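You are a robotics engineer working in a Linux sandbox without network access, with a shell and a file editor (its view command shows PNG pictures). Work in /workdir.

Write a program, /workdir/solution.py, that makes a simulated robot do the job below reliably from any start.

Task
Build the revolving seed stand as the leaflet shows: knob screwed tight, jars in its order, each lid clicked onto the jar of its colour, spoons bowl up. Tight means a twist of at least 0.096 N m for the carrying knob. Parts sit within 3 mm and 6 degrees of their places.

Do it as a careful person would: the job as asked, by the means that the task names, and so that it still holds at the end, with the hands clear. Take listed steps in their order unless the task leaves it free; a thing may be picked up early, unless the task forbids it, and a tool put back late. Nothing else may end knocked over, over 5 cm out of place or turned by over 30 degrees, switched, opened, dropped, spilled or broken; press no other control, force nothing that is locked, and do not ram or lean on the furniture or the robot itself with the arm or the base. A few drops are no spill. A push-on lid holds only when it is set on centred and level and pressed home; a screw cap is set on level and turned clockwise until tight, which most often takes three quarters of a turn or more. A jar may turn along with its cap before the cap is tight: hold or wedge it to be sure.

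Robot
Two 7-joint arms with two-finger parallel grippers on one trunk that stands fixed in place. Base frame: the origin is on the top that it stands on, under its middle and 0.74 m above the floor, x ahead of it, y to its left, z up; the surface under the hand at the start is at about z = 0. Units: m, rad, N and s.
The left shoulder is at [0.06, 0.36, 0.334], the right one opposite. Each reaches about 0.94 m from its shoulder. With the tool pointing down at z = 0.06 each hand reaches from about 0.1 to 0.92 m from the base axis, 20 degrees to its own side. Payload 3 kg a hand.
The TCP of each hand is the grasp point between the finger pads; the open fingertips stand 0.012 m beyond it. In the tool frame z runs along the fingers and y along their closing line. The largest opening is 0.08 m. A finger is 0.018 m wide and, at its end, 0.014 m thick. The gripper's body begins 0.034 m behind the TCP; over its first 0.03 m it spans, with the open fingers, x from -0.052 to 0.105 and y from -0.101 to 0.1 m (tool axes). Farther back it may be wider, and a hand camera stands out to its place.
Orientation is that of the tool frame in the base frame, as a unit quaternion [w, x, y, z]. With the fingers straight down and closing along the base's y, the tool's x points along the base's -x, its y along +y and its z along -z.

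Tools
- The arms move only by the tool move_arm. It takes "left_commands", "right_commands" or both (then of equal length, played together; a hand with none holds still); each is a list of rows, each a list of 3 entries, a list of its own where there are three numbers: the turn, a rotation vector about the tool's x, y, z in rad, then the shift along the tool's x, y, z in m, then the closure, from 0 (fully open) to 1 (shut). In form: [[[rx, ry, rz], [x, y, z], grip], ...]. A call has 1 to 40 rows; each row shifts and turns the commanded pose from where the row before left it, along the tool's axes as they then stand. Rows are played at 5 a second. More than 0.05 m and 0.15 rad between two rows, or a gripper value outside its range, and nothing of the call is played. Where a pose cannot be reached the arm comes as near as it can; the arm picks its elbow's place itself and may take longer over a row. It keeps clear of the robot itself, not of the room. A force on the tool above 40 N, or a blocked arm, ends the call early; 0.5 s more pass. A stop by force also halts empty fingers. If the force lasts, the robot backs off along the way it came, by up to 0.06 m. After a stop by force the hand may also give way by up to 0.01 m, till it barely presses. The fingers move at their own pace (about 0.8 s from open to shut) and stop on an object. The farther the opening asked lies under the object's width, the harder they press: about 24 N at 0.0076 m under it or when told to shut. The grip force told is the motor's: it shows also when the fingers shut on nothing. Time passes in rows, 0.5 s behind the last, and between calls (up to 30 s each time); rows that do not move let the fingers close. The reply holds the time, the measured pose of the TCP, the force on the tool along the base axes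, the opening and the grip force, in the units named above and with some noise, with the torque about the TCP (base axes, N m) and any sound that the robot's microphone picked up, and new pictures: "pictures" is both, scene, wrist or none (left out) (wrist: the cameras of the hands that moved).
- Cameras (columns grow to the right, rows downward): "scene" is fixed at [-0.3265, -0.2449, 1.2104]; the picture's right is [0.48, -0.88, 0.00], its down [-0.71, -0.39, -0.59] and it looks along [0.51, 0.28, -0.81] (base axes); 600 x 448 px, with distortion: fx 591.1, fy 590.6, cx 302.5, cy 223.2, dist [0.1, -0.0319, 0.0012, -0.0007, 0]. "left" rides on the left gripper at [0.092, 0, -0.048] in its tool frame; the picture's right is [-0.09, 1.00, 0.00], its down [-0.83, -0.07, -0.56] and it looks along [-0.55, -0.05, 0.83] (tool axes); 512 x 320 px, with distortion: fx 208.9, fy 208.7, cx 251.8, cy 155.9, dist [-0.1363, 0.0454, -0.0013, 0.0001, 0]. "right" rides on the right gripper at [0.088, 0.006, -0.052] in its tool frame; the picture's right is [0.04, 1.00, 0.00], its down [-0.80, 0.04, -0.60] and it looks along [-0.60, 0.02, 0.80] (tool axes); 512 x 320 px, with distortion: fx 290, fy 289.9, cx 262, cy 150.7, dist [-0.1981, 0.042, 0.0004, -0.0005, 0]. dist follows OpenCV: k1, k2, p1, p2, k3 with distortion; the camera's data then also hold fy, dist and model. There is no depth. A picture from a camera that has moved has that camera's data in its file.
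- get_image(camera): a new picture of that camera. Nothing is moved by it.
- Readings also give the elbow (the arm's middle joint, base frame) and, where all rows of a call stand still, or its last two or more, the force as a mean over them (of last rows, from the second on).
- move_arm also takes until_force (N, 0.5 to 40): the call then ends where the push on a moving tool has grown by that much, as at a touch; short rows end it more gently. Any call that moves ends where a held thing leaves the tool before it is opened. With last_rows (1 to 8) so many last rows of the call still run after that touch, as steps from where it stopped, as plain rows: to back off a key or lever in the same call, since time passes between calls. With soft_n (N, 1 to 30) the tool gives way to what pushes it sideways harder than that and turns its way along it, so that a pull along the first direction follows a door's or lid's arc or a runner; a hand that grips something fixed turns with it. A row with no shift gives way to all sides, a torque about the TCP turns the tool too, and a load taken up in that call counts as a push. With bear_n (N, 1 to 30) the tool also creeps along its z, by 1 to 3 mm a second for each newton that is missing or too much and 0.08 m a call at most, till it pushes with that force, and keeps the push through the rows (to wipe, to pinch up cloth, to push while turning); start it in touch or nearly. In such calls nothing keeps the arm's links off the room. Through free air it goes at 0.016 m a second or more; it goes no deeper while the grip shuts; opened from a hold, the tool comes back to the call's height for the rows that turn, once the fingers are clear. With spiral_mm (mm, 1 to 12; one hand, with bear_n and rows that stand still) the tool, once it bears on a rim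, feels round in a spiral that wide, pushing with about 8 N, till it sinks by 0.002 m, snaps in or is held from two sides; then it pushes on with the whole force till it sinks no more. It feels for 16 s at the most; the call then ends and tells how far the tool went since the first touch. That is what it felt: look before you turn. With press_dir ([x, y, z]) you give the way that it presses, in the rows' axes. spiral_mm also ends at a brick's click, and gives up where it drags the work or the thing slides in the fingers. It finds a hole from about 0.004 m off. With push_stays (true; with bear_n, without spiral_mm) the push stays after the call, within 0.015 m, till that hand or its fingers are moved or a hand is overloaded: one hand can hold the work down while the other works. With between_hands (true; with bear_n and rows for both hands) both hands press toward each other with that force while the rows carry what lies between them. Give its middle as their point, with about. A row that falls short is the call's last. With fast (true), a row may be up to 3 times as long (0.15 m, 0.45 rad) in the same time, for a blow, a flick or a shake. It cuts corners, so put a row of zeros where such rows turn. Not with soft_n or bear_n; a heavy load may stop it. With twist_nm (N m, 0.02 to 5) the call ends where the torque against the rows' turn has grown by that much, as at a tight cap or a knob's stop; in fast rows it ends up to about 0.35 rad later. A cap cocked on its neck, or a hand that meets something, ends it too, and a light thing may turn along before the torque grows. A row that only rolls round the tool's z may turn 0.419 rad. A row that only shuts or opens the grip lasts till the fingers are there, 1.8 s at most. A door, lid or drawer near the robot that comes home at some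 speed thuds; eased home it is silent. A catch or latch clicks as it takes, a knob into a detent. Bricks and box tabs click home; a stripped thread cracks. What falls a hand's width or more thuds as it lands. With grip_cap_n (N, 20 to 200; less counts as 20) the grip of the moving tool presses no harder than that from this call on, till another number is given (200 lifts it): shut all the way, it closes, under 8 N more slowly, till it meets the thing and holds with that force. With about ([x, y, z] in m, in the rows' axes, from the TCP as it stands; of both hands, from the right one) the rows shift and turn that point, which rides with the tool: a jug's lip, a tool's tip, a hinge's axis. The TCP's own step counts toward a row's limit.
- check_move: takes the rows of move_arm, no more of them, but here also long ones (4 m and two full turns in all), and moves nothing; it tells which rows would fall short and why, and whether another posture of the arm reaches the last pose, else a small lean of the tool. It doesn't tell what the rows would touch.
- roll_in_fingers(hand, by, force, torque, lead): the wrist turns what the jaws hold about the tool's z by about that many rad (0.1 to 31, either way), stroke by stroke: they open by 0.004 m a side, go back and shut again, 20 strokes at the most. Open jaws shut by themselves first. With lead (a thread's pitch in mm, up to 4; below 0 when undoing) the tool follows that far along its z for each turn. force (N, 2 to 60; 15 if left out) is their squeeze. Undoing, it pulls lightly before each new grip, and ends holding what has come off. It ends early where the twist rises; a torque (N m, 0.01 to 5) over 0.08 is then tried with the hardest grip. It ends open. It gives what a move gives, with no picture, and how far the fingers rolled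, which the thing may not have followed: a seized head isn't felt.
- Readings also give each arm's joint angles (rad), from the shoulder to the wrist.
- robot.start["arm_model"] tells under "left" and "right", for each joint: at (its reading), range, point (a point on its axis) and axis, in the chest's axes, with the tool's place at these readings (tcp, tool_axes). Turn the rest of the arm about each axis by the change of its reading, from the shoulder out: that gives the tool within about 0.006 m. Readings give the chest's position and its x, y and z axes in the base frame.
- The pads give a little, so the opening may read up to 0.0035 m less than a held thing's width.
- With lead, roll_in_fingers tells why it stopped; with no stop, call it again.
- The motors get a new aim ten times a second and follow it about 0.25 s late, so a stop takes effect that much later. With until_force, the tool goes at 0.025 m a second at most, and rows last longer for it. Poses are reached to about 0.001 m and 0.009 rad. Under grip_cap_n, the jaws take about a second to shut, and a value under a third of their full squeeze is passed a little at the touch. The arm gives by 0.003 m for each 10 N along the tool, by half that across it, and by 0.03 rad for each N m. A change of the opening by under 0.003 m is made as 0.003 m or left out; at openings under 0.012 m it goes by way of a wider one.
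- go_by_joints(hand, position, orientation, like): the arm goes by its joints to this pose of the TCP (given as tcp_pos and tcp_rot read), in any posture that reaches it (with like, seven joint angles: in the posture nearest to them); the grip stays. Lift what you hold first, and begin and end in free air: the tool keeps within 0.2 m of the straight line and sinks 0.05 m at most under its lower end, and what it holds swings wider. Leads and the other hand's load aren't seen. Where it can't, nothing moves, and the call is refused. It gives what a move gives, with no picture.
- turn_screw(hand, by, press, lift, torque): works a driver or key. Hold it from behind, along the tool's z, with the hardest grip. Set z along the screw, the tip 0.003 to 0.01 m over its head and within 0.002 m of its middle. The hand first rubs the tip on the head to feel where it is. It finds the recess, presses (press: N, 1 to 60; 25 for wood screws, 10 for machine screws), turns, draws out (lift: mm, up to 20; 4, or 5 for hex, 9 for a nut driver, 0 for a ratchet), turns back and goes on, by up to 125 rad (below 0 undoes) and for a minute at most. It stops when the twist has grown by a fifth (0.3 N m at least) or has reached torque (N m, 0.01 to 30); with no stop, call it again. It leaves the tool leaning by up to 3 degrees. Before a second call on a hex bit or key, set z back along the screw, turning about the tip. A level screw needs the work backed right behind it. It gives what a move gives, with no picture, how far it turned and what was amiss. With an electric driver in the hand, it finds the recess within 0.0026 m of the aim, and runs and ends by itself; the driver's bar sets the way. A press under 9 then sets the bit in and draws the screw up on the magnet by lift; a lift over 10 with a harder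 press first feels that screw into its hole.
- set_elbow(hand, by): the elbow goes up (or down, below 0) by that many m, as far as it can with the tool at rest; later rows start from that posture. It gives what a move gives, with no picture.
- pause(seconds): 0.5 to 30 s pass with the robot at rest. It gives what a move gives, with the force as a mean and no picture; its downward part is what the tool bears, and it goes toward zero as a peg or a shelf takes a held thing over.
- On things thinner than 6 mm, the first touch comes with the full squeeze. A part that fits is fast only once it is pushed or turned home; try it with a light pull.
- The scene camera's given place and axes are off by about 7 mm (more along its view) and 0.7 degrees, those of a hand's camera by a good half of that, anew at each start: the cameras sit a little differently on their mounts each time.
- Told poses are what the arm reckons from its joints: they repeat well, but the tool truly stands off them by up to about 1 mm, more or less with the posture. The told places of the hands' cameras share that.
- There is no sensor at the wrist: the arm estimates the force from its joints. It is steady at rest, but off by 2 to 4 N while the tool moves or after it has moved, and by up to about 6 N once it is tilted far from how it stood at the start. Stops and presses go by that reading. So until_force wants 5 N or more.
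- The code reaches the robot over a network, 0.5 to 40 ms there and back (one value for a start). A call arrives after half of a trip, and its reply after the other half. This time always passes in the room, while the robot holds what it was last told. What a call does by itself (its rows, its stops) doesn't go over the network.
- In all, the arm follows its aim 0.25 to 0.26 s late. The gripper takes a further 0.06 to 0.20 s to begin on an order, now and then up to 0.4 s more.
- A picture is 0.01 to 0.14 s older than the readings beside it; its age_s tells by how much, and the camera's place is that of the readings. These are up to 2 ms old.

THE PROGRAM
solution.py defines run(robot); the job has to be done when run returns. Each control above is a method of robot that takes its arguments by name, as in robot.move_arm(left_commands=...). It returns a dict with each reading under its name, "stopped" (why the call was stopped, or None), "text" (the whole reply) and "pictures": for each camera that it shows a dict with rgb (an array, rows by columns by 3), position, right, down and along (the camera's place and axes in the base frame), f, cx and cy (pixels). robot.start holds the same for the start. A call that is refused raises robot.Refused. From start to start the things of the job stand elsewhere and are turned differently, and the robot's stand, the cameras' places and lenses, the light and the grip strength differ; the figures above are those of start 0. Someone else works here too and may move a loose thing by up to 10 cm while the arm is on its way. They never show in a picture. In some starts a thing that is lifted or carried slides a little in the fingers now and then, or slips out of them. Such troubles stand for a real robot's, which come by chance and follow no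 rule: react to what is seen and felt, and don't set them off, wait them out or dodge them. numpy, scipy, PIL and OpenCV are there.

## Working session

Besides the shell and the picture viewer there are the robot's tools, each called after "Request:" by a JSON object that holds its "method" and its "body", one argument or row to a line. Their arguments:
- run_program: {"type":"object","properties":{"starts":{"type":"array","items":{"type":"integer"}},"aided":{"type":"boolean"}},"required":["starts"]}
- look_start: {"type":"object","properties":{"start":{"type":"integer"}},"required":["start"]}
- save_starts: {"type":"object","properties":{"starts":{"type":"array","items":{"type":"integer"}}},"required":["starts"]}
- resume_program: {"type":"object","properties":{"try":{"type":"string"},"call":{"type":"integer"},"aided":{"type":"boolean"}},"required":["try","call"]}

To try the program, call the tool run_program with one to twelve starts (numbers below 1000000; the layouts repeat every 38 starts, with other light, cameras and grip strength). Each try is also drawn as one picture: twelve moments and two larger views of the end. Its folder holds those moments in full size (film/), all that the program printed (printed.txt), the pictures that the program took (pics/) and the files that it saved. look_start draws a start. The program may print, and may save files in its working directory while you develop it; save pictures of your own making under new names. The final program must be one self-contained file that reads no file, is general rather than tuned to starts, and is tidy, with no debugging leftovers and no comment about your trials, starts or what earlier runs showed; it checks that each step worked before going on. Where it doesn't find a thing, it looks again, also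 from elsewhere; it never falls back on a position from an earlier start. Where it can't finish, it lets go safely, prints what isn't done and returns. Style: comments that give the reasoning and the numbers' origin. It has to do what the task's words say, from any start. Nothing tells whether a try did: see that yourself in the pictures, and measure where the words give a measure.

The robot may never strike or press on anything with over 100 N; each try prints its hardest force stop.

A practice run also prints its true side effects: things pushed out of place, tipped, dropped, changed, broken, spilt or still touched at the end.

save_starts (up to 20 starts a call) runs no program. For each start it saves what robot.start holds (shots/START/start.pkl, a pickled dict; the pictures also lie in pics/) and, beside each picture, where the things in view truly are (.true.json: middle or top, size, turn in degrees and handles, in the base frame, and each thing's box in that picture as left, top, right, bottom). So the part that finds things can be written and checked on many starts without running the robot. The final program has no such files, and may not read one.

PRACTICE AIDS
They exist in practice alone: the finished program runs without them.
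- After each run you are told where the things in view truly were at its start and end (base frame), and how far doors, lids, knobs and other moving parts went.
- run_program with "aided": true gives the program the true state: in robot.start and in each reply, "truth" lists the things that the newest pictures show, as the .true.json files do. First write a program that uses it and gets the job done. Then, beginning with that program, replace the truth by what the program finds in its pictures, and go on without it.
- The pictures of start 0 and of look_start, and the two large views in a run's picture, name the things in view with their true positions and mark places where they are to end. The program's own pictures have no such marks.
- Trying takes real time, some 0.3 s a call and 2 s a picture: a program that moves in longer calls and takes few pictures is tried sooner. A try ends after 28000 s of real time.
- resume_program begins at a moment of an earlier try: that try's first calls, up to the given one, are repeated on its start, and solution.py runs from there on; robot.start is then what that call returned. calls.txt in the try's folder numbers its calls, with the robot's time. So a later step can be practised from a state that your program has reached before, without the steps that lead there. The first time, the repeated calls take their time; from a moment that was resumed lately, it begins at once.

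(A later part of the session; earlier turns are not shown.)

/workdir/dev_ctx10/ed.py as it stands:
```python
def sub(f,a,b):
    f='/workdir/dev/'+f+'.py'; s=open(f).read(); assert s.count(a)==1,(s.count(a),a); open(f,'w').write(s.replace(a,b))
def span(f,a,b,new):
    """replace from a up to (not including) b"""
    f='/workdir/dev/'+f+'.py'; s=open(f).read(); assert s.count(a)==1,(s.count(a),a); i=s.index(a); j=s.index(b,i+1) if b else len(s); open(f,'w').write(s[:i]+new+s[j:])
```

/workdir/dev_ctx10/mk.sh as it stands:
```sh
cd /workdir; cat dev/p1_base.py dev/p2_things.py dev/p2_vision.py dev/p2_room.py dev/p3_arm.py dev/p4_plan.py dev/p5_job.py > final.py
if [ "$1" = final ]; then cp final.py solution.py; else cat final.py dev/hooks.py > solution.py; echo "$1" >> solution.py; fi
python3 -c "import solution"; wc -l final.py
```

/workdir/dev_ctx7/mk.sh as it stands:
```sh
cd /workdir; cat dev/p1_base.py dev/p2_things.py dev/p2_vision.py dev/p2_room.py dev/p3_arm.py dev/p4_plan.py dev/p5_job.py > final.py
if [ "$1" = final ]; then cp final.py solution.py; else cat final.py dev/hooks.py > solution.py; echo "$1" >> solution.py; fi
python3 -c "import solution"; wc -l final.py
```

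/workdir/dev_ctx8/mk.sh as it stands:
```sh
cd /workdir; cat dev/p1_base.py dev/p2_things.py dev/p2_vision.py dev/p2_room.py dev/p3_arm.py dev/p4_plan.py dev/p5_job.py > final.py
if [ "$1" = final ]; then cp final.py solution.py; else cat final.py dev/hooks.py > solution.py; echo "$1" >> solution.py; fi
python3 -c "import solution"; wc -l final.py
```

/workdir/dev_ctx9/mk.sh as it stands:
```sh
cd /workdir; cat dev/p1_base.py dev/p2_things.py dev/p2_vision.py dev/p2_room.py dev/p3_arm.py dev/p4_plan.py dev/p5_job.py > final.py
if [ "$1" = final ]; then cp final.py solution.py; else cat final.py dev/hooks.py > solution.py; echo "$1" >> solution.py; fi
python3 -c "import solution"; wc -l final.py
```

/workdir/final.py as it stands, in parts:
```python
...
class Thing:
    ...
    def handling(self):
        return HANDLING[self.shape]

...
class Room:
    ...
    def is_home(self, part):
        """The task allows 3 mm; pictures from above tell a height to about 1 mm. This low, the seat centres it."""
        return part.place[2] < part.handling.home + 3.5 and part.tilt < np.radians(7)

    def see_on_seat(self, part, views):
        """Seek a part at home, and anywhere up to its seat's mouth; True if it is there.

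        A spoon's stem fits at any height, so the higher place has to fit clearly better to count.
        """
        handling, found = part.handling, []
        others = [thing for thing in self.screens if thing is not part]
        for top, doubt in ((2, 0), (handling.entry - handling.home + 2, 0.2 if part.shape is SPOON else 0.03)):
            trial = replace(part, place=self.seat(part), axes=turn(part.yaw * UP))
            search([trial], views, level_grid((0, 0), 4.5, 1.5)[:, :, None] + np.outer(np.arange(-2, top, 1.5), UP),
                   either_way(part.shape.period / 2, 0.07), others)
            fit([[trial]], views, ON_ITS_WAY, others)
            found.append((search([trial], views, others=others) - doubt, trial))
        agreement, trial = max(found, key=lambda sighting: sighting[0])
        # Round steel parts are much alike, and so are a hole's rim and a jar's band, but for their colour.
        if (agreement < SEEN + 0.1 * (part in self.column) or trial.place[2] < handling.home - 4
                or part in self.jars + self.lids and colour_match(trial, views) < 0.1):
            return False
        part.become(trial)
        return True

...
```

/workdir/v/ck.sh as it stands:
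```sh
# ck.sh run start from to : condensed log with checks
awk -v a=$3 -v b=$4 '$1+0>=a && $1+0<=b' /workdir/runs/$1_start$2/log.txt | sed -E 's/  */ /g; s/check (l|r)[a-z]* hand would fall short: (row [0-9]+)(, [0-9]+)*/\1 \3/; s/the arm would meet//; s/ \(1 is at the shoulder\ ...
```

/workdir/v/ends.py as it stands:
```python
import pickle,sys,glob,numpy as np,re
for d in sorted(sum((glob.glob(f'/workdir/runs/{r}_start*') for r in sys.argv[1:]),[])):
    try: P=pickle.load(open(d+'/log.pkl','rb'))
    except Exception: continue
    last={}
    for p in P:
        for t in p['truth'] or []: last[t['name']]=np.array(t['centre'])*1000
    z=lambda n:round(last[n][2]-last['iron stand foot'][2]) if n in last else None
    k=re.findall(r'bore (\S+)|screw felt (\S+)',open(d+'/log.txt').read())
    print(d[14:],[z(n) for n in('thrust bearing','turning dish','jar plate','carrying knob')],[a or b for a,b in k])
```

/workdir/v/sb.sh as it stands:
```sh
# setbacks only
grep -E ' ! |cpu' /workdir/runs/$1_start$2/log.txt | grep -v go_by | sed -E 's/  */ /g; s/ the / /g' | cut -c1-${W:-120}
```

```bash
cd /workdir && python3 - <<'E'
import sys; sys.path.insert(0,'/workdir/dev'); from ed import *
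span('p2_room','        """The task allows 3 mm; pictures from above','    def see_on_seat','''        """Within the task's 3 mm, counted from the foot, which shares the pictures' error. The seat centres it."""
        return part.place[2] - self.foot.place[2] < part.handling.home + 3 and part.tilt < np.radians(7)

''')
E
sh dev/mk.sh; awk 'length>120' final.py
```

```text
2093 final.py
```

Request:
{"method": "run_program", "body": {
  "starts": [39,45,46,47,49,50,51,52,53,55,56,60],
  "aided": true
}}

```text
start 39: the program ran to its end; ended at 1705 s after 1610 calls; force stops 0; side effects: none; picture: runs/050_start39/film.png
truly, at the start (base frame, m): iron stand foot middle [0.366, 0.052, 0.041], turned -66.0 degrees; thrust bearing middle [0.438, 0.146, 0.001], turned -23.0 degrees; turning dish middle [0.255, 0.476, 0.005], turned -105.0 degrees; spacer sleeve middle [0.134, -0.054, 0.003], turned 13.0 degrees; jar plate middle [0.331, 0.23, 0.006], turned 78.0 degrees; green seed jar middle [0.234, 0.036, 0.027], turned -53.0 degrees; yellow seed jar middle [0.385, -0.086, 0.027], turned 112.0 degrees; pink seed jar middle [0.378, -0.177, 0.027], turned -161.0 degrees; seed spoon middle [0.518, -0.065, 0.055], turned -93.0 degrees; seed spoon middle [0.515, -0.115, 0.055], turned -93.0 degrees; seed spoon middle [0.512, -0.165, 0.055], turned -74.0 degrees; carrying knob middle [0.479, 0.085, 0.01], turned 5.0 degrees; green jar lid middle [0.189, -0.044, 0.002], turned 100.0 degrees; yellow jar lid middle [0.134, 0.112, 0.002], turned 174.0 degrees; pink jar lid middle [0.453, -0.308, 0.002], turned -105.0 degrees; leaflet middle [0.606, 0.235, 0.128], turned -76.0 degrees
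truly, at the end (base frame, m): turning dish middle [0.366, 0.053, 0.031], turned -40.0 degrees; jar plate middle [0.366, 0.053, 0.065], turned 80.0 degrees; green seed jar middle [0.394, 0.085, 0.057], turned -49.0 degrees; yellow seed jar middle [0.324, 0.061, 0.057], turned -57.0 degrees; pink seed jar middle [0.381, 0.013, 0.057], turned 175.0 degrees; seed spoon middle [0.33, 0.011, 0.077], turned -116.0 degrees; seed spoon middle [0.348, 0.103, 0.077], turned -71.0 degrees; seed spoon middle [0.419, 0.043, 0.077], turned -11.0 degrees; carrying knob middle [0.366, 0.053, 0.105], turned -4.0 degrees; green jar lid middle [0.394, 0.085, 0.086], turned -143.0 degrees; yellow jar lid middle [0.324, 0.061, 0.086], turned -55.0 degrees; pink jar lid middle [0.381, 0.013, 0.086], turned -151.0 degrees
The stand is built. 2

start 45: the program ran to its end; ended at 1521 s after 1724 calls; force stops 0; side effects: none; picture: runs/050_start45/film.png
truly, at the start (base frame, m): iron stand foot middle [0.322, 0.034, 0.043], turned -99.0 degrees; thrust bearing middle [0.14, 0.03, 0.003], turned 45.0 degrees; turning dish middle [0.508, 0.264, 0.007], turned 89.0 degrees; spacer sleeve middle [0.174, 0.128, 0.005], turned 70.0 degrees; jar plate middle [0.247, 0.461, 0.008], turned 7.0 degrees; green seed jar middle [0.287, 0.134, 0.029], turned -166.0 degrees; yellow seed jar middle [0.055, -0.139, 0.029], turned 157.0 degrees; pink seed jar middle [0.323, -0.222, 0.029], turned -177.0 degrees; seed spoon middle [0.489, -0.08, 0.057], turned -107.0 degrees; seed spoon middle [0.474, -0.128, 0.057], turned -107.0 degrees; seed spoon middle [0.46, -0.176, 0.057], turned -107.0 degrees; carrying knob middle [0.468, 0.136, 0.012], turned -46.0 degrees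; green jar lid middle [0.225, -0.128, 0.004], turned -120.0 degrees; yellow jar lid middle [0.225, -0.224, 0.004], turned -23.0 degrees; pink jar lid middle [0.49, 0.041, 0.004], turned 12.0 degrees; steel canister lid middle [0.562, -0.482, 0.098], turned 140.0 degrees
truly, at the end (base frame, m): turning dish middle [0.322, 0.034, 0.033], turned 163.0 degrees; jar plate middle [0.322, 0.034, 0.067], turned 33.0 degrees; yellow seed jar middle [0.299, 0.07, 0.059], turned -155.0 degrees; pink seed jar middle [0.303, -0.003, 0.059], turned 141.0 degrees; seed spoon middle [0.352, -0.011, 0.079], turned -59.0 degrees; seed spoon middle [0.347, 0.081, 0.079], turned -119.0 degrees; seed spoon middle [0.268, 0.032, 0.079], turned 179.0 degrees; carrying knob middle [0.322, 0.034, 0.107], turned 64.0 degrees; green jar lid middle [0.364, 0.036, 0.088], turned -57.0 degrees; yellow jar lid middle [0.299, 0.07, 0.088], turned 69.0 degrees; pink jar lid middle [0.303, -0.003, 0.088], turned -122.0 degrees; steel canister lid middle [0.562, -0.482, 0.098], turned 140.0 degrees
The stand is built. 1

start 46: the program ran to its end; ended at 1740 s after 1849 calls; force stops 0; side effects: none; picture: runs/050_start46/film.png
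truly, at the start (base frame, m): iron stand foot middle [0.345, 0.078, 0.036], turned -169.0 degrees; thrust bearing middle [0.42, -0.099, -0.004], turned -135.0 degrees; turning dish middle [0.468, 0.271, 0.0], turned 95.0 degrees; spacer sleeve middle [0.217, 0.114, -0.002], turned -55.0 degrees; jar plate middle [0.277, 0.343, 0.001], turned -80.0 degrees; green seed jar middle [0.184, -0.364, 0.022], turned 71.0 degrees; yellow seed jar middle [0.16, -0.002, 0.022], turned -129.0 degrees; pink seed jar middle [0.284, -0.306, 0.022], turned 90.0 degrees; seed spoon middle [0.446, -0.211, 0.05], turned -101.0 degrees; seed spoon middle [0.437, -0.26, 0.05], turned -120.0 degrees; seed spoon middle [0.428, -0.309, 0.05], turned -101.0 degrees; carrying knob middle [0.25, -0.067, 0.005], turned 164.0 degrees; green jar lid middle [0.333, -0.165, -0.003], turned 125.0 degrees; yellow jar lid middle [0.052, -0.222, -0.003], turned -35.0 degrees; pink jar lid middle [0.516, -0.274, -0.003], turned -60.0 degrees; steel canister lid middle [0.638, -0.521, 0.091], turned -173.0 degrees
truly, at the end (base frame, m): iron stand foot middle [0.344, 0.078, 0.036], turned -169.0 degrees; turning dish middle [0.345, 0.078, 0.026], turned -158.0 degrees; jar plate middle [0.344, 0.077, 0.06], turned -10.0 degrees; green seed jar middle [0.352, 0.119, 0.052], turned -146.0 degrees; yellow seed jar middle [0.305, 0.062, 0.052], turned 132.0 degrees; pink seed jar middle [0.378, 0.051, 0.052], turned 50.0 degrees; seed spoon middle [0.302, 0.112, 0.072], turned 149.0 degrees; seed spoon middle [0.395, 0.096, 0.072], turned -160.0 degrees; seed spoon middle [0.334, 0.024, 0.072], turned -88.0 degrees; carrying knob middle [0.344, 0.078, 0.1], turned 83.0 degrees; green jar lid middle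 [0.352, 0.119, 0.081], turned -150.0 degrees; yellow jar lid middle [0.305, 0.062, 0.081], turned 117.0 degrees; pink jar lid middle [0.378, 0.051, 0.081], turned 60.0 degrees
The stand is built. 1

start 47: the program ran to its end; ended at 1875 s after 1894 calls; force stops 0; side effects: none; picture: runs/050_start47/film.png
truly, at the start (base frame, m): iron stand foot middle [0.343, -0.115, 0.043], turned -100.0 degrees; turning dish middle [0.362, 0.38, 0.007], turned -113.0 degrees; spacer sleeve middle [0.301, -0.363, 0.005], turned -58.0 degrees; jar plate middle [0.322, 0.071, 0.008], turned 77.0 degrees; green seed jar middle [0.183, -0.091, 0.029], turned 75.0 degrees; yellow seed jar middle [0.217, -0.223, 0.029], turned -104.0 degrees; pink seed jar middle [0.397, -0.463, 0.029], turned -111.0 degrees; seed spoon middle [0.434, -0.277, 0.057], turned -92.0 degrees; seed spoon middle [0.433, -0.323, 0.056], turned -49.0 degrees; seed spoon middle [0.431, -0.377, 0.057], turned -92.0 degrees; carrying knob middle [0.328, -0.22, 0.012], turned -12.0 degrees; green jar lid middle [0.487, 0.092, 0.004], turned 142.0 degrees; yellow jar lid middle [0.458, -0.145, 0.004], turned -74.0 degrees; pink jar lid middle [0.24, -0.124, 0.004], turned 51.0 degrees; leaflet middle [0.63, -0.101, 0.13], turned -97.0 degrees; steel canister lid middle [0.589, -0.618, 0.098], turned 158.0 degrees
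truly, at the end (base frame, m): iron stand foot middle [0.343, -0.115, 0.043], turned -100.0 degrees; turning dish middle [0.343, -0.115, 0.033], turned -66.0 degrees; jar plate middle [0.344, -0.115, 0.067], turned 91.0 degrees; green seed jar middle [0.364, -0.078, 0.059], turned 171.0 degrees; yellow seed jar middle [0.301, -0.115, 0.059], turned 85.0 degrees; pink seed jar middle [0.365, -0.152, 0.059], turned -117.0 degrees; seed spoon middle [0.314, -0.07, 0.079], turned 119.0 degrees; seed spoon middle [0.397, -0.113, 0.079], turned -178.0 degrees; seed spoon middle [0.319, -0.163, 0.079], turned -125.0 degrees; carrying knob middle [0.343, -0.115, 0.107], turned 174.0 degrees; green jar lid middle [0.364, -0.078, 0.088], turned -137.0 degrees; yellow jar lid middle [0.301, -0.115, 0.088], turned 99.0 degrees; pink jar lid middle [0.365, -0.152, 0.088], turned -23.0 degrees; steel canister lid middle [0.589, -0.618, 0.098], turned 158.0 degrees
The stand is built. 1

start 49: the program ran to its end; ended at 1917 s after 2080 calls; force stops 0; side effects: none; picture: runs/050_start49/film.png
truly, at the start (base frame, m): iron stand foot middle [0.33, 0.19, 0.036], turned -84.0 degrees; thrust bearing middle [0.279, 0.037, -0.004], turned 34.0 degrees; turning dish middle [0.298, 0.669, 0.0], turned -103.0 degrees; spacer sleeve middle [0.166, 0.081, -0.002], turned 139.0 degrees; jar plate middle [0.324, 0.431, 0.001], turned -25.0 degrees; yellow seed jar middle [0.53, -0.117, 0.022], turned -19.0 degrees; pink seed jar middle [0.261, -0.025, 0.022], turned 155.0 degrees; seed spoon middle [0.389, 0.031, 0.05], turned -89.0 degrees; seed spoon middle [0.39, -0.019, 0.05], turned -89.0 degrees; seed spoon middle [0.391, -0.069, 0.05], turned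 -89.0 degrees; carrying knob middle [0.441, 0.108, 0.005], turned -176.0 degrees; green jar lid middle [0.405, -0.175, -0.003], turned 110.0 degrees; yellow jar lid middle [0.181, 0.212, -0.003], turned 161.0 degrees; pink jar lid middle [0.196, 0.283, -0.003], turned -19.0 degrees; leaflet middle [0.601, 0.138, 0.123], turned -95.0 degrees; steel canister lid middle [0.608, -0.342, 0.091], turned -165.0 degrees
truly, at the end (base frame, m): iron stand foot middle [0.33, 0.19, 0.036], turned -84.0 degrees; turning dish middle [0.33, 0.189, 0.026], turned -40.0 degrees; jar plate middle [0.33, 0.19, 0.06], turned -70.0 degrees; green seed jar middle [0.323, 0.148, 0.052], turned 44.0 degrees; yellow seed jar middle [0.37, 0.204, 0.052], turned -144.0 degrees; pink seed jar middle [0.298, 0.217, 0.052], turned -29.0 degrees; seed spoon middle [0.34, 0.244, 0.072], turned -99.0 degrees; seed spoon middle [0.371, 0.155, 0.072], turned 142.0 degrees; seed spoon middle [0.28, 0.171, 0.072], turned -159.0 degrees; carrying knob middle [0.33, 0.19, 0.1], turned 164.0 degrees; green jar lid middle [0.323, 0.148, 0.081], turned 63.0 degrees; yellow jar lid middle [0.37, 0.204, 0.081], turned -165.0 degrees; pink jar lid middle [0.298, 0.217, 0.081], turned 158.0 degrees
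The stand is built. 2

start 50: the program ran to its end; ended at 1592 s after 1584 calls; force stops 0; side effects: none; picture: runs/050_start50/film.png
truly, at the start (base frame, m): iron stand foot middle [0.383, 0.08, 0.036], turned -1.0 degrees; thrust bearing middle [0.118, 0.093, -0.004], turned -175.0 degrees; turning dish middle [0.233, 0.42, 0.0], turned -86.0 degrees; spacer sleeve middle [0.508, 0.195, -0.002], turned -51.0 degrees; jar plate middle [0.407, 0.293, 0.001], turned -94.0 degrees; green seed jar middle [0.245, 0.09, 0.022], turned -66.0 degrees; yellow seed jar middle [0.153, -0.23, 0.022], turned -3.0 degrees; pink seed jar middle [0.489, 0.121, 0.022], turned 129.0 degrees; seed spoon middle [0.425, -0.102, 0.05], turned -99.0 degrees; seed spoon middle [0.413, -0.152, 0.05], turned -142.0 degrees; seed spoon middle [0.408, -0.201, 0.05], turned -99.0 degrees; carrying knob middle [0.452, 0.415, 0.005], turned 27.0 degrees; green jar lid middle [0.171, 0.204, -0.003], turned 11.0 degrees; yellow jar lid middle [0.327, -0.115, -0.003], turned 8.0 degrees; pink jar lid middle [0.122, -0.048, -0.003], turned -128.0 degrees; steel canister lid middle [0.589, -0.444, 0.091], turned 176.0 degrees
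truly, at the end (base frame, m): turning dish middle [0.383, 0.08, 0.026], turned -40.0 degrees; jar plate middle [0.384, 0.08, 0.06], turned -168.0 degrees; green seed jar middle [0.393, 0.038, 0.052], turned -169.0 degrees; yellow seed jar middle [0.416, 0.108, 0.052], turned 26.0 degrees; pink seed jar middle [0.344, 0.093, 0.052], turned 78.0 degrees; seed spoon middle [0.435, 0.065, 0.072], turned -33.0 degrees; seed spoon middle [0.344, 0.043, 0.072], turned -154.0 degrees; seed spoon middle [0.373, 0.133, 0.072], turned -59.0 degrees; carrying knob middle [0.383, 0.08, 0.1], turned 45.0 degrees; green jar lid middle [0.393, 0.038, 0.081], turned -61.0 degrees; yellow jar lid middle [0.416, 0.108, 0.081], turned -70.0 degrees; pink jar lid middle [0.344, 0.093, 0.081], turned 10.0 degrees; steel canister lid middle [0.589, -0.444, 0.091], turned 176.0 degrees
The stand is built. 1

start 51: the program ran to its end; ended at 3079 s after 4767 calls; force stops 0; side effects: none; picture: runs/050_start51/film.png
truly, at the start (base frame, m): iron stand foot middle [0.136, 0.071, 0.039], turned -134.0 degrees; thrust bearing middle [0.241, -0.086, -0.002], turned 12.0 degrees; turning dish middle [0.318, 0.302, 0.002], turned -81.0 degrees; spacer sleeve middle [0.326, -0.237, 0.001], turned -130.0 degrees; jar plate middle [0.349, 0.076, 0.003], turned -146.0 degrees; green seed jar middle [0.225, -0.396, 0.024], turned 106.0 degrees; yellow seed jar middle [0.425, -0.219, 0.024], turned 53.0 degrees; pink seed jar middle [0.472, -0.446, 0.024], turned 158.0 degrees; seed spoon middle [0.492, -0.212, 0.052], turned -71.0 degrees; seed spoon middle [0.508, -0.259, 0.052], turned -71.0 degrees; seed spoon middle [0.524, -0.306, 0.052], turned -71.0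 degrees; carrying knob middle [0.408, -0.136, 0.007], turned -89.0 degrees; green jar lid middle [0.324, -0.162, -0.001], turned -155.0 degrees; yellow jar lid middle [0.1, -0.163, -0.001], turned -60.0 degrees; pink jar lid middle [0.376, -0.067, -0.001], turned -171.0 degrees; leaflet middle [0.617, -0.03, 0.126], turned -81.0 degrees
truly, at the end (base frame, m): iron stand foot middle [0.136, 0.071, 0.039], turned -134.0 degrees; turning dish middle [0.136, 0.071, 0.028], turned 8.0 degrees; jar plate middle [0.136, 0.071, 0.062], turned -98.0 degrees; green seed jar middle [0.178, 0.064, 0.054], turned 67.0 degrees; seed spoon middle [0.508, -0.259, 0.052], turned -71.0 degrees; seed spoon middle [0.524, -0.306, 0.052], turned -71.0 degrees; green jar lid middle [0.178, 0.064, 0.083], turned -178.0 degrees
Not done: spoon 1, spoon 2, spoon 3 30

start 52: the program ran to its end; ended at 1691 s after 1600 calls; force stops 0; side effects: none; picture: runs/050_start52/film.png
truly, at the start (base frame, m): iron stand foot middle [0.313, 0.12, 0.036], turned -61.0 degrees; thrust bearing middle [0.444, 0.056, -0.004], turned 135.0 degrees; turning dish middle [0.114, 0.533, 0.0], turned -91.0 degrees; spacer sleeve middle [0.224, 0.3, -0.002], turned -82.0 degrees; jar plate middle [0.39, 0.334, 0.001], turned 109.0 degrees; green seed jar middle [0.338, -0.135, 0.022], turned -126.0 degrees; yellow seed jar middle [0.131, 0.011, 0.022], turned 129.0 degrees; pink seed jar middle [0.33, -0.052, 0.022], turned 45.0 degrees; seed spoon middle [0.46, -0.024, 0.05], turned -81.0 degrees; seed spoon middle [0.468, -0.073, 0.05], turned -81.0 degrees; seed spoon middle [0.476, -0.123, 0.05], turned -81.0 degrees; carrying knob middle [0.215, 0.375, 0.005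], turned 23.0 degrees; green jar lid middle [0.122, 0.138, -0.003], turned 157.0 degrees; yellow jar lid middle [0.461, 0.464, -0.003], turned 48.0 degrees; pink jar lid middle [0.382, -0.256, -0.003], turned -41.0 degrees; leaflet middle [0.637, 0.131, 0.123], turned -95.0 degrees
truly, at the end (base frame, m): iron stand foot middle [0.311, 0.122, 0.036], turned -61.0 degrees; turning dish middle [0.311, 0.122, 0.026], turned -128.0 degrees; jar plate middle [0.311, 0.122, 0.06], turned 97.0 degrees; yellow seed jar middle [0.329, 0.161, 0.052], turned 151.0 degrees; pink seed jar middle [0.269, 0.118, 0.052], turned 178.0 degrees; carrying knob middle [0.311, 0.122, 0.1], turned 68.0 degrees; green jar lid middle [0.337, 0.089, 0.081], turned 83.0 degrees; yellow jar lid middle [0.329, 0.161, 0.081], turned 60.0 degrees; pink jar lid middle [0.269, 0.118, 0.081], turned 61.0 degrees
The stand is built. 1

start 53: the program ran to its end; ended at 1782 s after 1851 calls; force stops 0; side effects: none; picture: runs/050_start53/film.png
truly, at the start (base frame, m): iron stand foot middle [0.424, 0.045, 0.04], turned -124.0 degrees; thrust bearing middle [0.251, 0.024, 0.0], turned 23.0 degrees; turning dish middle [0.362, 0.294, 0.004], turned -107.0 degrees; spacer sleeve middle [0.295, 0.024, 0.002], turned -169.0 degrees; jar plate middle [0.544, 0.406, 0.005], turned 166.0 degrees; green seed jar middle [0.208, -0.033, 0.026], turned 116.0 degrees; yellow seed jar middle [0.12, -0.092, 0.026], turned -107.0 degrees; pink seed jar middle [0.248, 0.139, 0.026], turned 109.0 degrees; seed spoon middle [0.379, -0.101, 0.054], turned -100.0 degrees; seed spoon middle [0.371, -0.15, 0.054], turned -100.0 degrees; seed spoon middle [0.362, -0.199, 0.054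], turned -100.0 degrees; carrying knob middle [0.474, 0.166, 0.009], turned -109.0 degrees; green jar lid middle [0.237, -0.291, 0.001], turned 54.0 degrees; yellow jar lid middle [0.3, -0.103, 0.001], turned -45.0 degrees; pink jar lid middle [0.145, 0.264, 0.001], turned -43.0 degrees; leaflet middle [0.61, -0.024, 0.127], turned -105.0 degrees
truly, at the end (base frame, m): iron stand foot middle [0.381, 0.082, 0.04], turned -126.0 degrees; turning dish middle [0.38, 0.081, 0.03], turned -98.0 degrees; jar plate middle [0.381, 0.081, 0.064], turned 130.0 degrees; green seed jar middle [0.42, 0.067, 0.056], turned 126.0 degrees; yellow seed jar middle [0.373, 0.123, 0.056], turned -97.0 degrees; pink seed jar middle [0.348, 0.054, 0.056], turned -8.0 degrees; seed spoon middle [0.422, 0.117, 0.076], turned 43.0 degrees; seed spoon middle [0.329, 0.099, 0.076], turned 170.0 degrees; seed spoon middle [0.39, 0.028, 0.076], turned -83.0 degrees; carrying knob middle [0.381, 0.082, 0.104], turned 83.0 degrees; green jar lid middle [0.42, 0.067, 0.085], turned 5.0 degrees; yellow jar lid middle [0.373, 0.123, 0.085], turned -94.0 degrees; pink jar lid middle [0.348, 0.054, 0.085], turned -173.0 degrees; steel canister lid middle [0.506, -0.496, 0.095], turned -160.0 degrees; steel canister middle [0.506, -0.496, 0.048], turned -160.0 degrees
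The stand is built. 1

start 55: the program ran to its end; ended at 1852 s after 2101 calls; force stops 0; side effects: none; picture: runs/050_start55/film.png
truly, at the start (base frame, m): iron stand foot middle [0.362, 0.135, 0.042], turned -68.0 degrees; thrust bearing middle [0.201, 0.071, 0.001], turned 142.0 degrees; turning dish middle [0.157, 0.501, 0.005], turned -90.0 degrees; spacer sleeve middle [0.451, 0.219, 0.004], turned 106.0 degrees; jar plate middle [0.356, 0.355, 0.006], turned 54.0 degrees; green seed jar middle [0.254, 0.152, 0.027], turned -126.0 degrees; yellow seed jar middle [0.526, -0.065, 0.027], turned -3.0 degrees; seed spoon middle [0.456, -0.021, 0.055], turned -99.0 degrees; seed spoon middle [0.448, -0.07, 0.055], turned -95.0 degrees; seed spoon middle [0.438, -0.121, 0.055], turned -122.0 degrees; carrying knob middle [0.504, 0.235, 0.01], turned -29.0 degrees; yellow jar lid middle [0.511, 0.093, 0.002], turned 150.0 degrees; pink jar lid middle [0.244, 0.259, 0.002], turned -53.0 degrees; leaflet middle [0.665, 0.161, 0.129], turned -84.0 degrees; steel canister lid middle [0.747, -0.322, 0.096], turned 177.0 degrees; spoon block middle [0.447, -0.069, 0.012], turned -99.0 degrees
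truly, at the end (base frame, m): iron stand foot middle [0.362, 0.135, 0.042], turned -68.0 degrees; turning dish middle [0.362, 0.135, 0.031], turned 156.0 degrees; jar plate middle [0.362, 0.136, 0.065], turned 42.0 degrees; green seed jar middle [0.405, 0.144, 0.057], turned -108.0 degrees; yellow seed jar middle [0.334, 0.168, 0.057], turned 142.0 degrees; pink seed jar middle [0.349, 0.095, 0.057], turned -62.0 degrees; seed spoon middle [0.379, 0.187, 0.077], turned 73.0 degrees; seed spoon middle [0.309, 0.125, 0.077], turned -167.0 degrees; seed spoon middle [0.398, 0.096, 0.077], turned -36.0 degrees; carrying knob middle [0.362, 0.135, 0.105], turned 67.0 degrees; green jar lid middle [0.405, 0.144, 0.087], turned 177.0 degrees; yellow jar lid middle [0.334, 0.168, 0.087], turned -117.0 degrees; pink jar lid middle [0.349, 0.095, 0.087], turned -171.0 degrees
The stand is built. 2

start 56: the program ran to its end; ended at 4731 s after 3759 calls; force stops 0; side effects: none; picture: runs/050_start56/film.png
truly, at the start (base frame, m): iron stand foot middle [0.28, -0.172, 0.036], turned 60.0 degrees; thrust bearing middle [0.607, -0.391, -0.004], turned -76.0 degrees; turning dish middle [0.175, 0.19, 0.0], turned 19.0 degrees; spacer sleeve middle [0.202, 0.027, -0.002], turned 2.0 degrees; jar plate middle [0.45, 0.067, 0.001], turned -67.0 degrees; green seed jar middle [0.302, -0.397, 0.022], turned -115.0 degrees; yellow seed jar middle [0.418, -0.093, 0.022], turned -91.0 degrees; pink seed jar middle [0.194, -0.344, 0.022], turned 82.0 degrees; seed spoon middle [0.45, -0.261, 0.05], turned -89.0 degrees; seed spoon middle [0.435, -0.299, 0.05], turned -90.0 degrees; seed spoon middle [0.451, -0.361, 0.05], turned -89.0 degrees;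 carrying knob middle [0.335, -0.029, 0.005], turned 145.0 degrees; green jar lid middle [0.359, -0.33, -0.003], turned -83.0 degrees; yellow jar lid middle [0.552, -0.255, -0.003], turned 153.0 degrees; pink jar lid middle [0.437, -0.447, -0.003], turned 49.0 degrees; leaflet middle [0.689, -0.089, 0.123], turned -84.0 degrees
truly, at the end (base frame, m): iron stand foot middle [0.134, -0.139, 0.036], turned 75.0 degrees; turning dish middle [0.134, -0.139, 0.026], turned 93.0 degrees; jar plate middle [0.135, -0.14, 0.06], turned -130.0 degrees; green seed jar middle [0.168, -0.168, 0.052], turned 176.0 degrees; yellow seed jar middle [0.143, -0.098, 0.052], turned -7.0 degrees; pink seed jar middle [0.094, -0.154, 0.052], turned -158.0 degrees; seed spoon middle [0.185, -0.12, 0.072], turned 10.0 degrees; seed spoon middle [0.15, -0.15, 0.062], turned -38.0 degrees; seed spoon middle [0.093, -0.106, 0.072], turned 135.0 degrees; carrying knob middle [0.134, -0.139, 0.1], turned 22.0 degrees; green jar lid middle [0.168, -0.168, 0.081], turned -98.0 degrees; yellow jar lid middle [0.143, -0.098, 0.081], turned 17.0 degrees; pink jar lid middle [0.094, -0.154, 0.081], turned -88.0 degrees
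Not done: spoon 3 30

start 60: the program ran to its end; ended at 2003 s after 2002 calls; force stops 0; side effects: none; picture: runs/050_start60/film.png
truly, at the start (base frame, m): iron stand foot middle [0.121, 0.2, 0.038], turned -85.0 degrees; thrust bearing middle [0.299, -0.22, -0.003], turned 112.0 degrees; turning dish middle [0.308, 0.22, 0.001], turned -177.0 degrees; spacer sleeve middle [0.103, 0.001, 0.0], turned 118.0 degrees; jar plate middle [0.411, 0.446, 0.002], turned -5.0 degrees; green seed jar middle [0.249, -0.029, 0.023], turned -1.0 degrees; yellow seed jar middle [0.241, 0.111, 0.023], turned 156.0 degrees; pink seed jar middle [0.111, -0.084, 0.023], turned -79.0 degrees; seed spoon middle [0.452, -0.053, 0.051], turned -74.0 degrees; seed spoon middle [0.466, -0.101, 0.051], turned -74.0 degrees; seed spoon middle [0.48, -0.149, 0.051], turned -56.0 degrees; carrying knob middle [0.466, 0.051, 0.006], turned -127.0 degrees; green jar lid middle [0.316, -0.336, -0.002], turned 55.0 degrees; yellow jar lid middle [0.328, 0.029, -0.002], turned -46.0 degrees; pink jar lid middle [0.454, 0.324, -0.002], turned 68.0 degrees; spoon block middle [0.464, -0.1, 0.008], turned -74.0 degrees
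truly, at the end (base frame, m): turning dish middle [0.336, -0.108, 0.027], turned 84.0 degrees; jar plate middle [0.336, -0.109, 0.061], turned -49.0 degrees; green seed jar middle [0.343, -0.151, 0.053], turned -176.0 degrees; yellow seed jar middle [0.369, -0.081, 0.053], turned 165.0 degrees; pink seed jar middle [0.296, -0.094, 0.053], turned 105.0 degrees; seed spoon middle [0.388, -0.125, 0.073], turned -19.0 degrees; seed spoon middle [0.296, -0.145, 0.073], turned -167.0 degrees; seed spoon middle [0.325, -0.056, 0.073], turned -102.0 degrees; carrying knob middle [0.336, -0.108, 0.101], turned 85.0 degrees; green jar lid middle [0.343, -0.151, 0.082], turned 73.0 degrees; yellow jar lid middle [0.369, -0.081, 0.082], turned -63.0 degrees; pink jar lid middle [0.296, -0.094, 0.082], turned 156.0 degrees
The stand is built. 1
```

```bash
cd /workdir; for s in 51 56; do echo == $s; W=110 sh v/sb.sh 050 $s | awk '{k=$4 $5 $6 $7 $8; if (c[k]++<3) print}'; done; for s in 39 49 55; do W=110 sh v/sb.sh 050 $s | grep -v cpu; done; grep "===" runs/050_start56/log.txt | sed -E 's/  */ /g' | cut -c1-125 | head -26
```

```text
== 51
 505 470.5 ! see_part knob isn't where it was score 0.0 knob[371.4 62.8 -0. ]t0.0 err[-58.6 -69.2 15.7]T85
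1002 1074.5 ! approach pink jar slipped out of fingers score 0.59 pink jar[ 472.5 -446.4 -0. ]t0.0 err[ 0.5 -0
1605 1531.5 ! approach yellow lid slipped out of fingers score 0.7 yellow lid[ 300.1 -147.1 0. ]t0.0 err[0.1 0
1865 1686.3 ! advance no hand can go on with spoon 1 score 0.55 yellow lid[119.3 111.8 83.4]t0.8 err[ 0.3 -0.3
1944 1742.0 ! advance no hand can go on with spoon 1 score 0.11 spoon 3[527.2 -74.1 8. ]t0.9 err[ 35.4 137.1 0
2080 1795.6 ! advance no hand can go on with spoon 1 score 0.15 spoon 3[123. 142.3 8. ]t0.8 err[-368.6 354.9 0
4767 3074.5 < cpu 793
== 56
 104 139.2 ! approach stand isn't where it was score -0.02 foot[ 278.3 -169.8 -0.1]t0.0 err[ 32.3 -81.8 0.7]T0
1568 1637.2 ! see_part spoon 3 isn't where it was score 0.1 spoon 3[ 435.2 -298.4 8. ]t1.3 err[48.6 41.7 56.4]
1822 1861.1 ! drive_home spoon 3 isn't seen on stand score -0.02 spoon 3[ 220.5 -136.3 72.8]t1.6 err[-29.9 -23
1865 1929.1 ! see_tumbled spoon 3 isn't where it seemed to be score 0.16 spoon 3[210. -42. 8.]t0.0 err[ -4. 2.
1912 1994.3 ! see_tumbled spoon 3 isn't where it seemed to be score 0.06 spoon 3[ 352.9 -121.1 3.2]t90.1 err[ 
1978 2080.5 ! see_part spoon 3 isn't where it was score 0.27 spoon 3[216.9 -24.5 8. ]t1.2 err[ 2.3 20.3 -21.7]
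2066 2247.3 ! advance no hand can go on with spoon 3 score 0.39 spoon 3[253.3 -94.2 154.6]t156.0 err[-2.9 -2. 
2112 2319.4 ! see_tumbled spoon 3 isn't where it seemed to be score 0.38 spoon 3[ 352.7 -120.3 3.2]t90.0 err[ 
2160 2408.6 ! advance no hand can go on with spoon 3 score 0.15 spoon 3[281.4 -67.1 13.4]t3.7 err[-17.8 11.8 -
2207 2497.1 ! advance no hand can go on with spoon 3 score 0.32 spoon 3[299.4 -60.3 -4.8]t7.2 err[ -2. 15.5 -3
2663 3270.6 ! see_part spoon 3 isn't where it was score 0.15 spoon 3[ 225.7 -145.3 61.1]t43.1 err[ 0.8 -9.2 -6
2736 3400.3 ! advance spoon 3 wasn't found score 0.04 spoon 3[224.3 -68.6 133.8]t150.0 err[ -0.7 38.3 -15. ]T3
3130 3917.7 ! advance spoon 3 wasn't found score 0.4 spoon 3[ 239.7 -211.4 87.4]t115.8 err[-16.8 -7. -6.5]T83
3296 4214.3 ! advance spoon 3 wasn't found score 0.38 spoon 3[ 240.6 -211.6 92.5]t116.1 err[-16. -7.3 -1.7]T83
3759 4730.9 < cpu 2876
 97 128.7 ! take fingers missed bearing score 0.61 bearing[438.7 146.5 -0. ]t0.0 err[ 0.7 0.5 -0. ]T0
 622 634.1 ! take right arm out of reach score 0.01 knob[387.9 283.1 0. ]t0.0 err[ 1.9 16.1 15.9]T86
 417 339.4 ! take hand met something on its way to dish score 0.68 dish[298.2 667.3 -0. ]t0.1 err[ 0.2 -1.7 0.
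1155 1084.1 ! approach yellow jar slipped out of fingers score 0.46 yellow jar[ 529.4 -117.6 0. ]t0.0 err[-0.6
 445 317.4 ! advance no hand can go on with dish score 0.71 bearing[362.5 135.5 17.9]t1.1 err[ 0.4 -0.5 0.5]T2
 600 408.8 ! advance no hand can go on with dish score 0.17 sleeve[ 85.5 -270.3 -0. ]t0.0 err[-365.5 -489.3 0.
 82 109.0 > take === bearing right [ 609.8 -389.2 16.5 -2.4 0.7] -> [ 279.5 -172.4 32.8 0.3 0.7] seat=True
 165 231.1 > take === bearing right [ 607.1 -391.8 16.5 -2.4 0.7] -> [245.8 -88.8 32.8 0.5 0.7] seat=True
 264 340.3 > take === dish right [174.3 190. 19.9 -0.5 0.7] -> [246.6 -88.3 46.4 0.5 0.7] seat=True
 319 378.0 > take === sleeve right [201.4 26.8 15.9 1.6 0.4] -> [246.7 -88.1 60.4 0.8 0.4] seat=True
 426 495.6 > take === plate left [451. 68.5 19.4 0.5 0.4] -> [246.4 -88.2 79. -0.8 0.4] seat=True
 496 538.4 > take === knob left [334.7 -28.8 16.3 1. 0.8] -> [423. 84. 16.4 -0.5 0.8] seat=False
 581 597.1 > take === knob left [417.5 66.3 16.3 -2.1 0.8] -> [423. 84. 47.2 -3.7 -0.7] seat=False
 638 666.0 > take === knob right [420.8 85.1 48. 0.3 0. ] -> [245.7 -87.6 127.8 1.3 0. ] seat=True
 821 948.5 > take === green jar left [ 303.5 -399. 57. 0.5 0.4] -> [ 272.9 -121.6 86.3 -0.9 0.4] seat=True
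 957 1016.1 > take === pink jar left [ 199.6 -344.6 57. 0.3 0.8] -> [444. 27. 57. -1.3 0.8] seat=False
1011 1078.6 > take === pink jar left [442.2 32.3 57. 0. 0.4] -> [203.4 -93.2 86.3 -2.9 0.4] seat=True
1080 1151.7 > take === yellow jar right [418.1 -92.7 57. 0. 0.4] -> [262. -47.9 86.3 1.2 0.4] seat=True
1175 1209.2 > take === green lid left [ 360.7 -330.7 13.5 -0.3 0. ] -> [ 272.5 -120.9 96.5 -0.8 0. ] seat=True
1252 1285.1 > take === pink lid right [ 438.7 -448.2 15.9 -1. 0.4] -> [468. -78. 15.9 0. 0.4] seat=False
1306 1343.6 > take === pink lid left [467.9 -78.6 13.5 0.8 0. ] -> [201.5 -93.2 96.5 -2.9 0. ] seat=True
1363 1418.5 > take === yellow lid left [ 554. -255. 15.9 -2.6 0.4] -> [262.9 -48.9 98.9 1. 0.4] seat=True
1424 1496.0 > take === spoon 1 right [ 450.8 -367.2 79.5 -1.6 0.9] -> [210.6 -40.8 100.8 2.4 0.9] seat=True
1477 1554.9 > take === spoon 2 left [ 449.1 -262.2 79.5 -1.6 0. ] -> [301.6 -81.8 100.8 -0. 0. ] seat=True
1559 1623.6 > take === spoon 3 left [ 435.3 -300.5 79.4 -1.6 0. ] -> [ 225.4 -139.5 100.8 -2. 0. ] seat=True
1693 1716.7 > take === spoon 3 right [ 379.6 -330.7 14.4 -0.9 0.4] -> [423. 84. 15.9 0.5 0.4] seat=False
1782 1798.8 > take === spoon 3 left [445.7 96.2 14.4 0.5 0.4] -> [ 226.9 -148.5 94.3 -4.5 -1.2] seat=True
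1971 2069.7 > take === spoon 3 right [205.6 -10.1 79.5 1.8 1. ] -> [ 224.9 -141.6 100.8 -1. 1. ] seat=True
2655 3258.8 > take === spoon 3 left [ 258.7 -105. 112.6 -1.9 0. ] -> [ 223.4 -137.2 100.8 -1.9 0. ] seat=True
2866 3615.9 > carry_stand === STAND knob left [244.8 -87.6 129.3 0.5 0. ] -> [ 279.3 -170.8 129.3 0.5 0. ]
3001 3679.7 > take === spoon 3 right [252. -5.7 15. 0.5 0.6] -> [300. 108. 16.5 0. 0.6] seat=False
3455 4492.0 > carry_stand === STAND knob left [ 278.8 -169.6 129.2 0.3 0. ] -> [ 195.7 -204. 129.2 0.3 0. ]
```

```bash
cd /workdir && sh v/ck.sh 050 51 1790 1866 | grep -v "pic \| \. [lr] " | cut -c1-140 | awk '{k=$0; sub(/^ *[0-9]+ [0-9.]+/,"",k); gsub(/[0-9.]+/,"",k); if (c[k]++<2) print}'; grep "===" runs/050_start51/log.txt | sed -E 's/  */ /g' | cut -c1-125 | head -3; sed -n 125,150p dev/p2_things.py
```

```text
1790 1686.3 r , 24 (row 16:  the robot's body; short by 0.011 0.0 A
1791 1686.3 r , 32 (row 24:  the robot's body; short by 0.016 0.0 A
1810 1686.3 r , 26 (row 14:  the other arm; short by 0.017 0.052 A
1811 1686.3 r , 29 (row 17:  the other arm; short by 0.018 0.035 A
1865 1686.3 ! advance no hand can go on with the spoon 1 score 0.55 yellow lid[119.3 111.8 83.4]t0.8 err[ 0.3 -0.3 0.3]T0
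1865 1686.3 PRINT Setback: no hand can go on with the spoon 1.
 104 112.1 > take === bearing right [241. -86.7 16.5 0.3 0.7] -> [136.3 71.1 32.8 0.5 0.7] seat=True
 192 218.9 > take === dish right [319.3 301.7 19.9 -1. 0.7] -> [136.1 71. 46.4 0.5 0.7] seat=True
 302 259.0 > take === sleeve right [ 325.9 -238.7 15.9 0.8 0.4] -> [135.7 71.2 60.4 1.3 0.4] seat=True
    entry: float = 0  # the origin's height over the table as it meets its seat's mouth
    home: float = 0  # and when it is all the way on
    pinch: float = 0  # where along it the pads take it from the side, if they can
    floor: float = 0  # the part's own face under the fingertips
    leans: tuple = (0, 0.36, 0.72, -0.45)


SPINDLE_TOP = 91.0
# The palm is 34 mm behind the TCP, so the two lowest parts go down the spindle only in a leaning hand.
HANDLING = {
    FOOT: Handling(8, 66),
    BEARING: Handling(36.5, 13.5, SPINDLE_TOP, 16.3, pinch=5, leans=(0.72,)),
    DISH: Handling(23.7, 17, SPINDLE_TOP, 26.4, floor=3.5, leans=(0.72,)),
    SLEEVE: Handling(18.5, 15, SPINDLE_TOP, 44.5, pinch=9),
    PLATE: Handling(23.7, 17, SPINDLE_TOP, 59.6, floor=3.5),
    KNOB: Handling(29, 48, SPINDLE_TOP, 79.8, pinch=47, leans=(0,)),
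    SPOON: Handling(6, 71.5, 76.2, 29.3, pinch=65),
    **{shape: Handling(41, 57, 63.2, 29.3, pinch=50) for shape in JARS.values()},
    **{shape: Handling(46.2, 13.5, 91.3, 83, pinch=6) for shape in LIDS.values()},
}


@dataclass(eq=False)
class Thing:
    name: str
    shape: Shape
```

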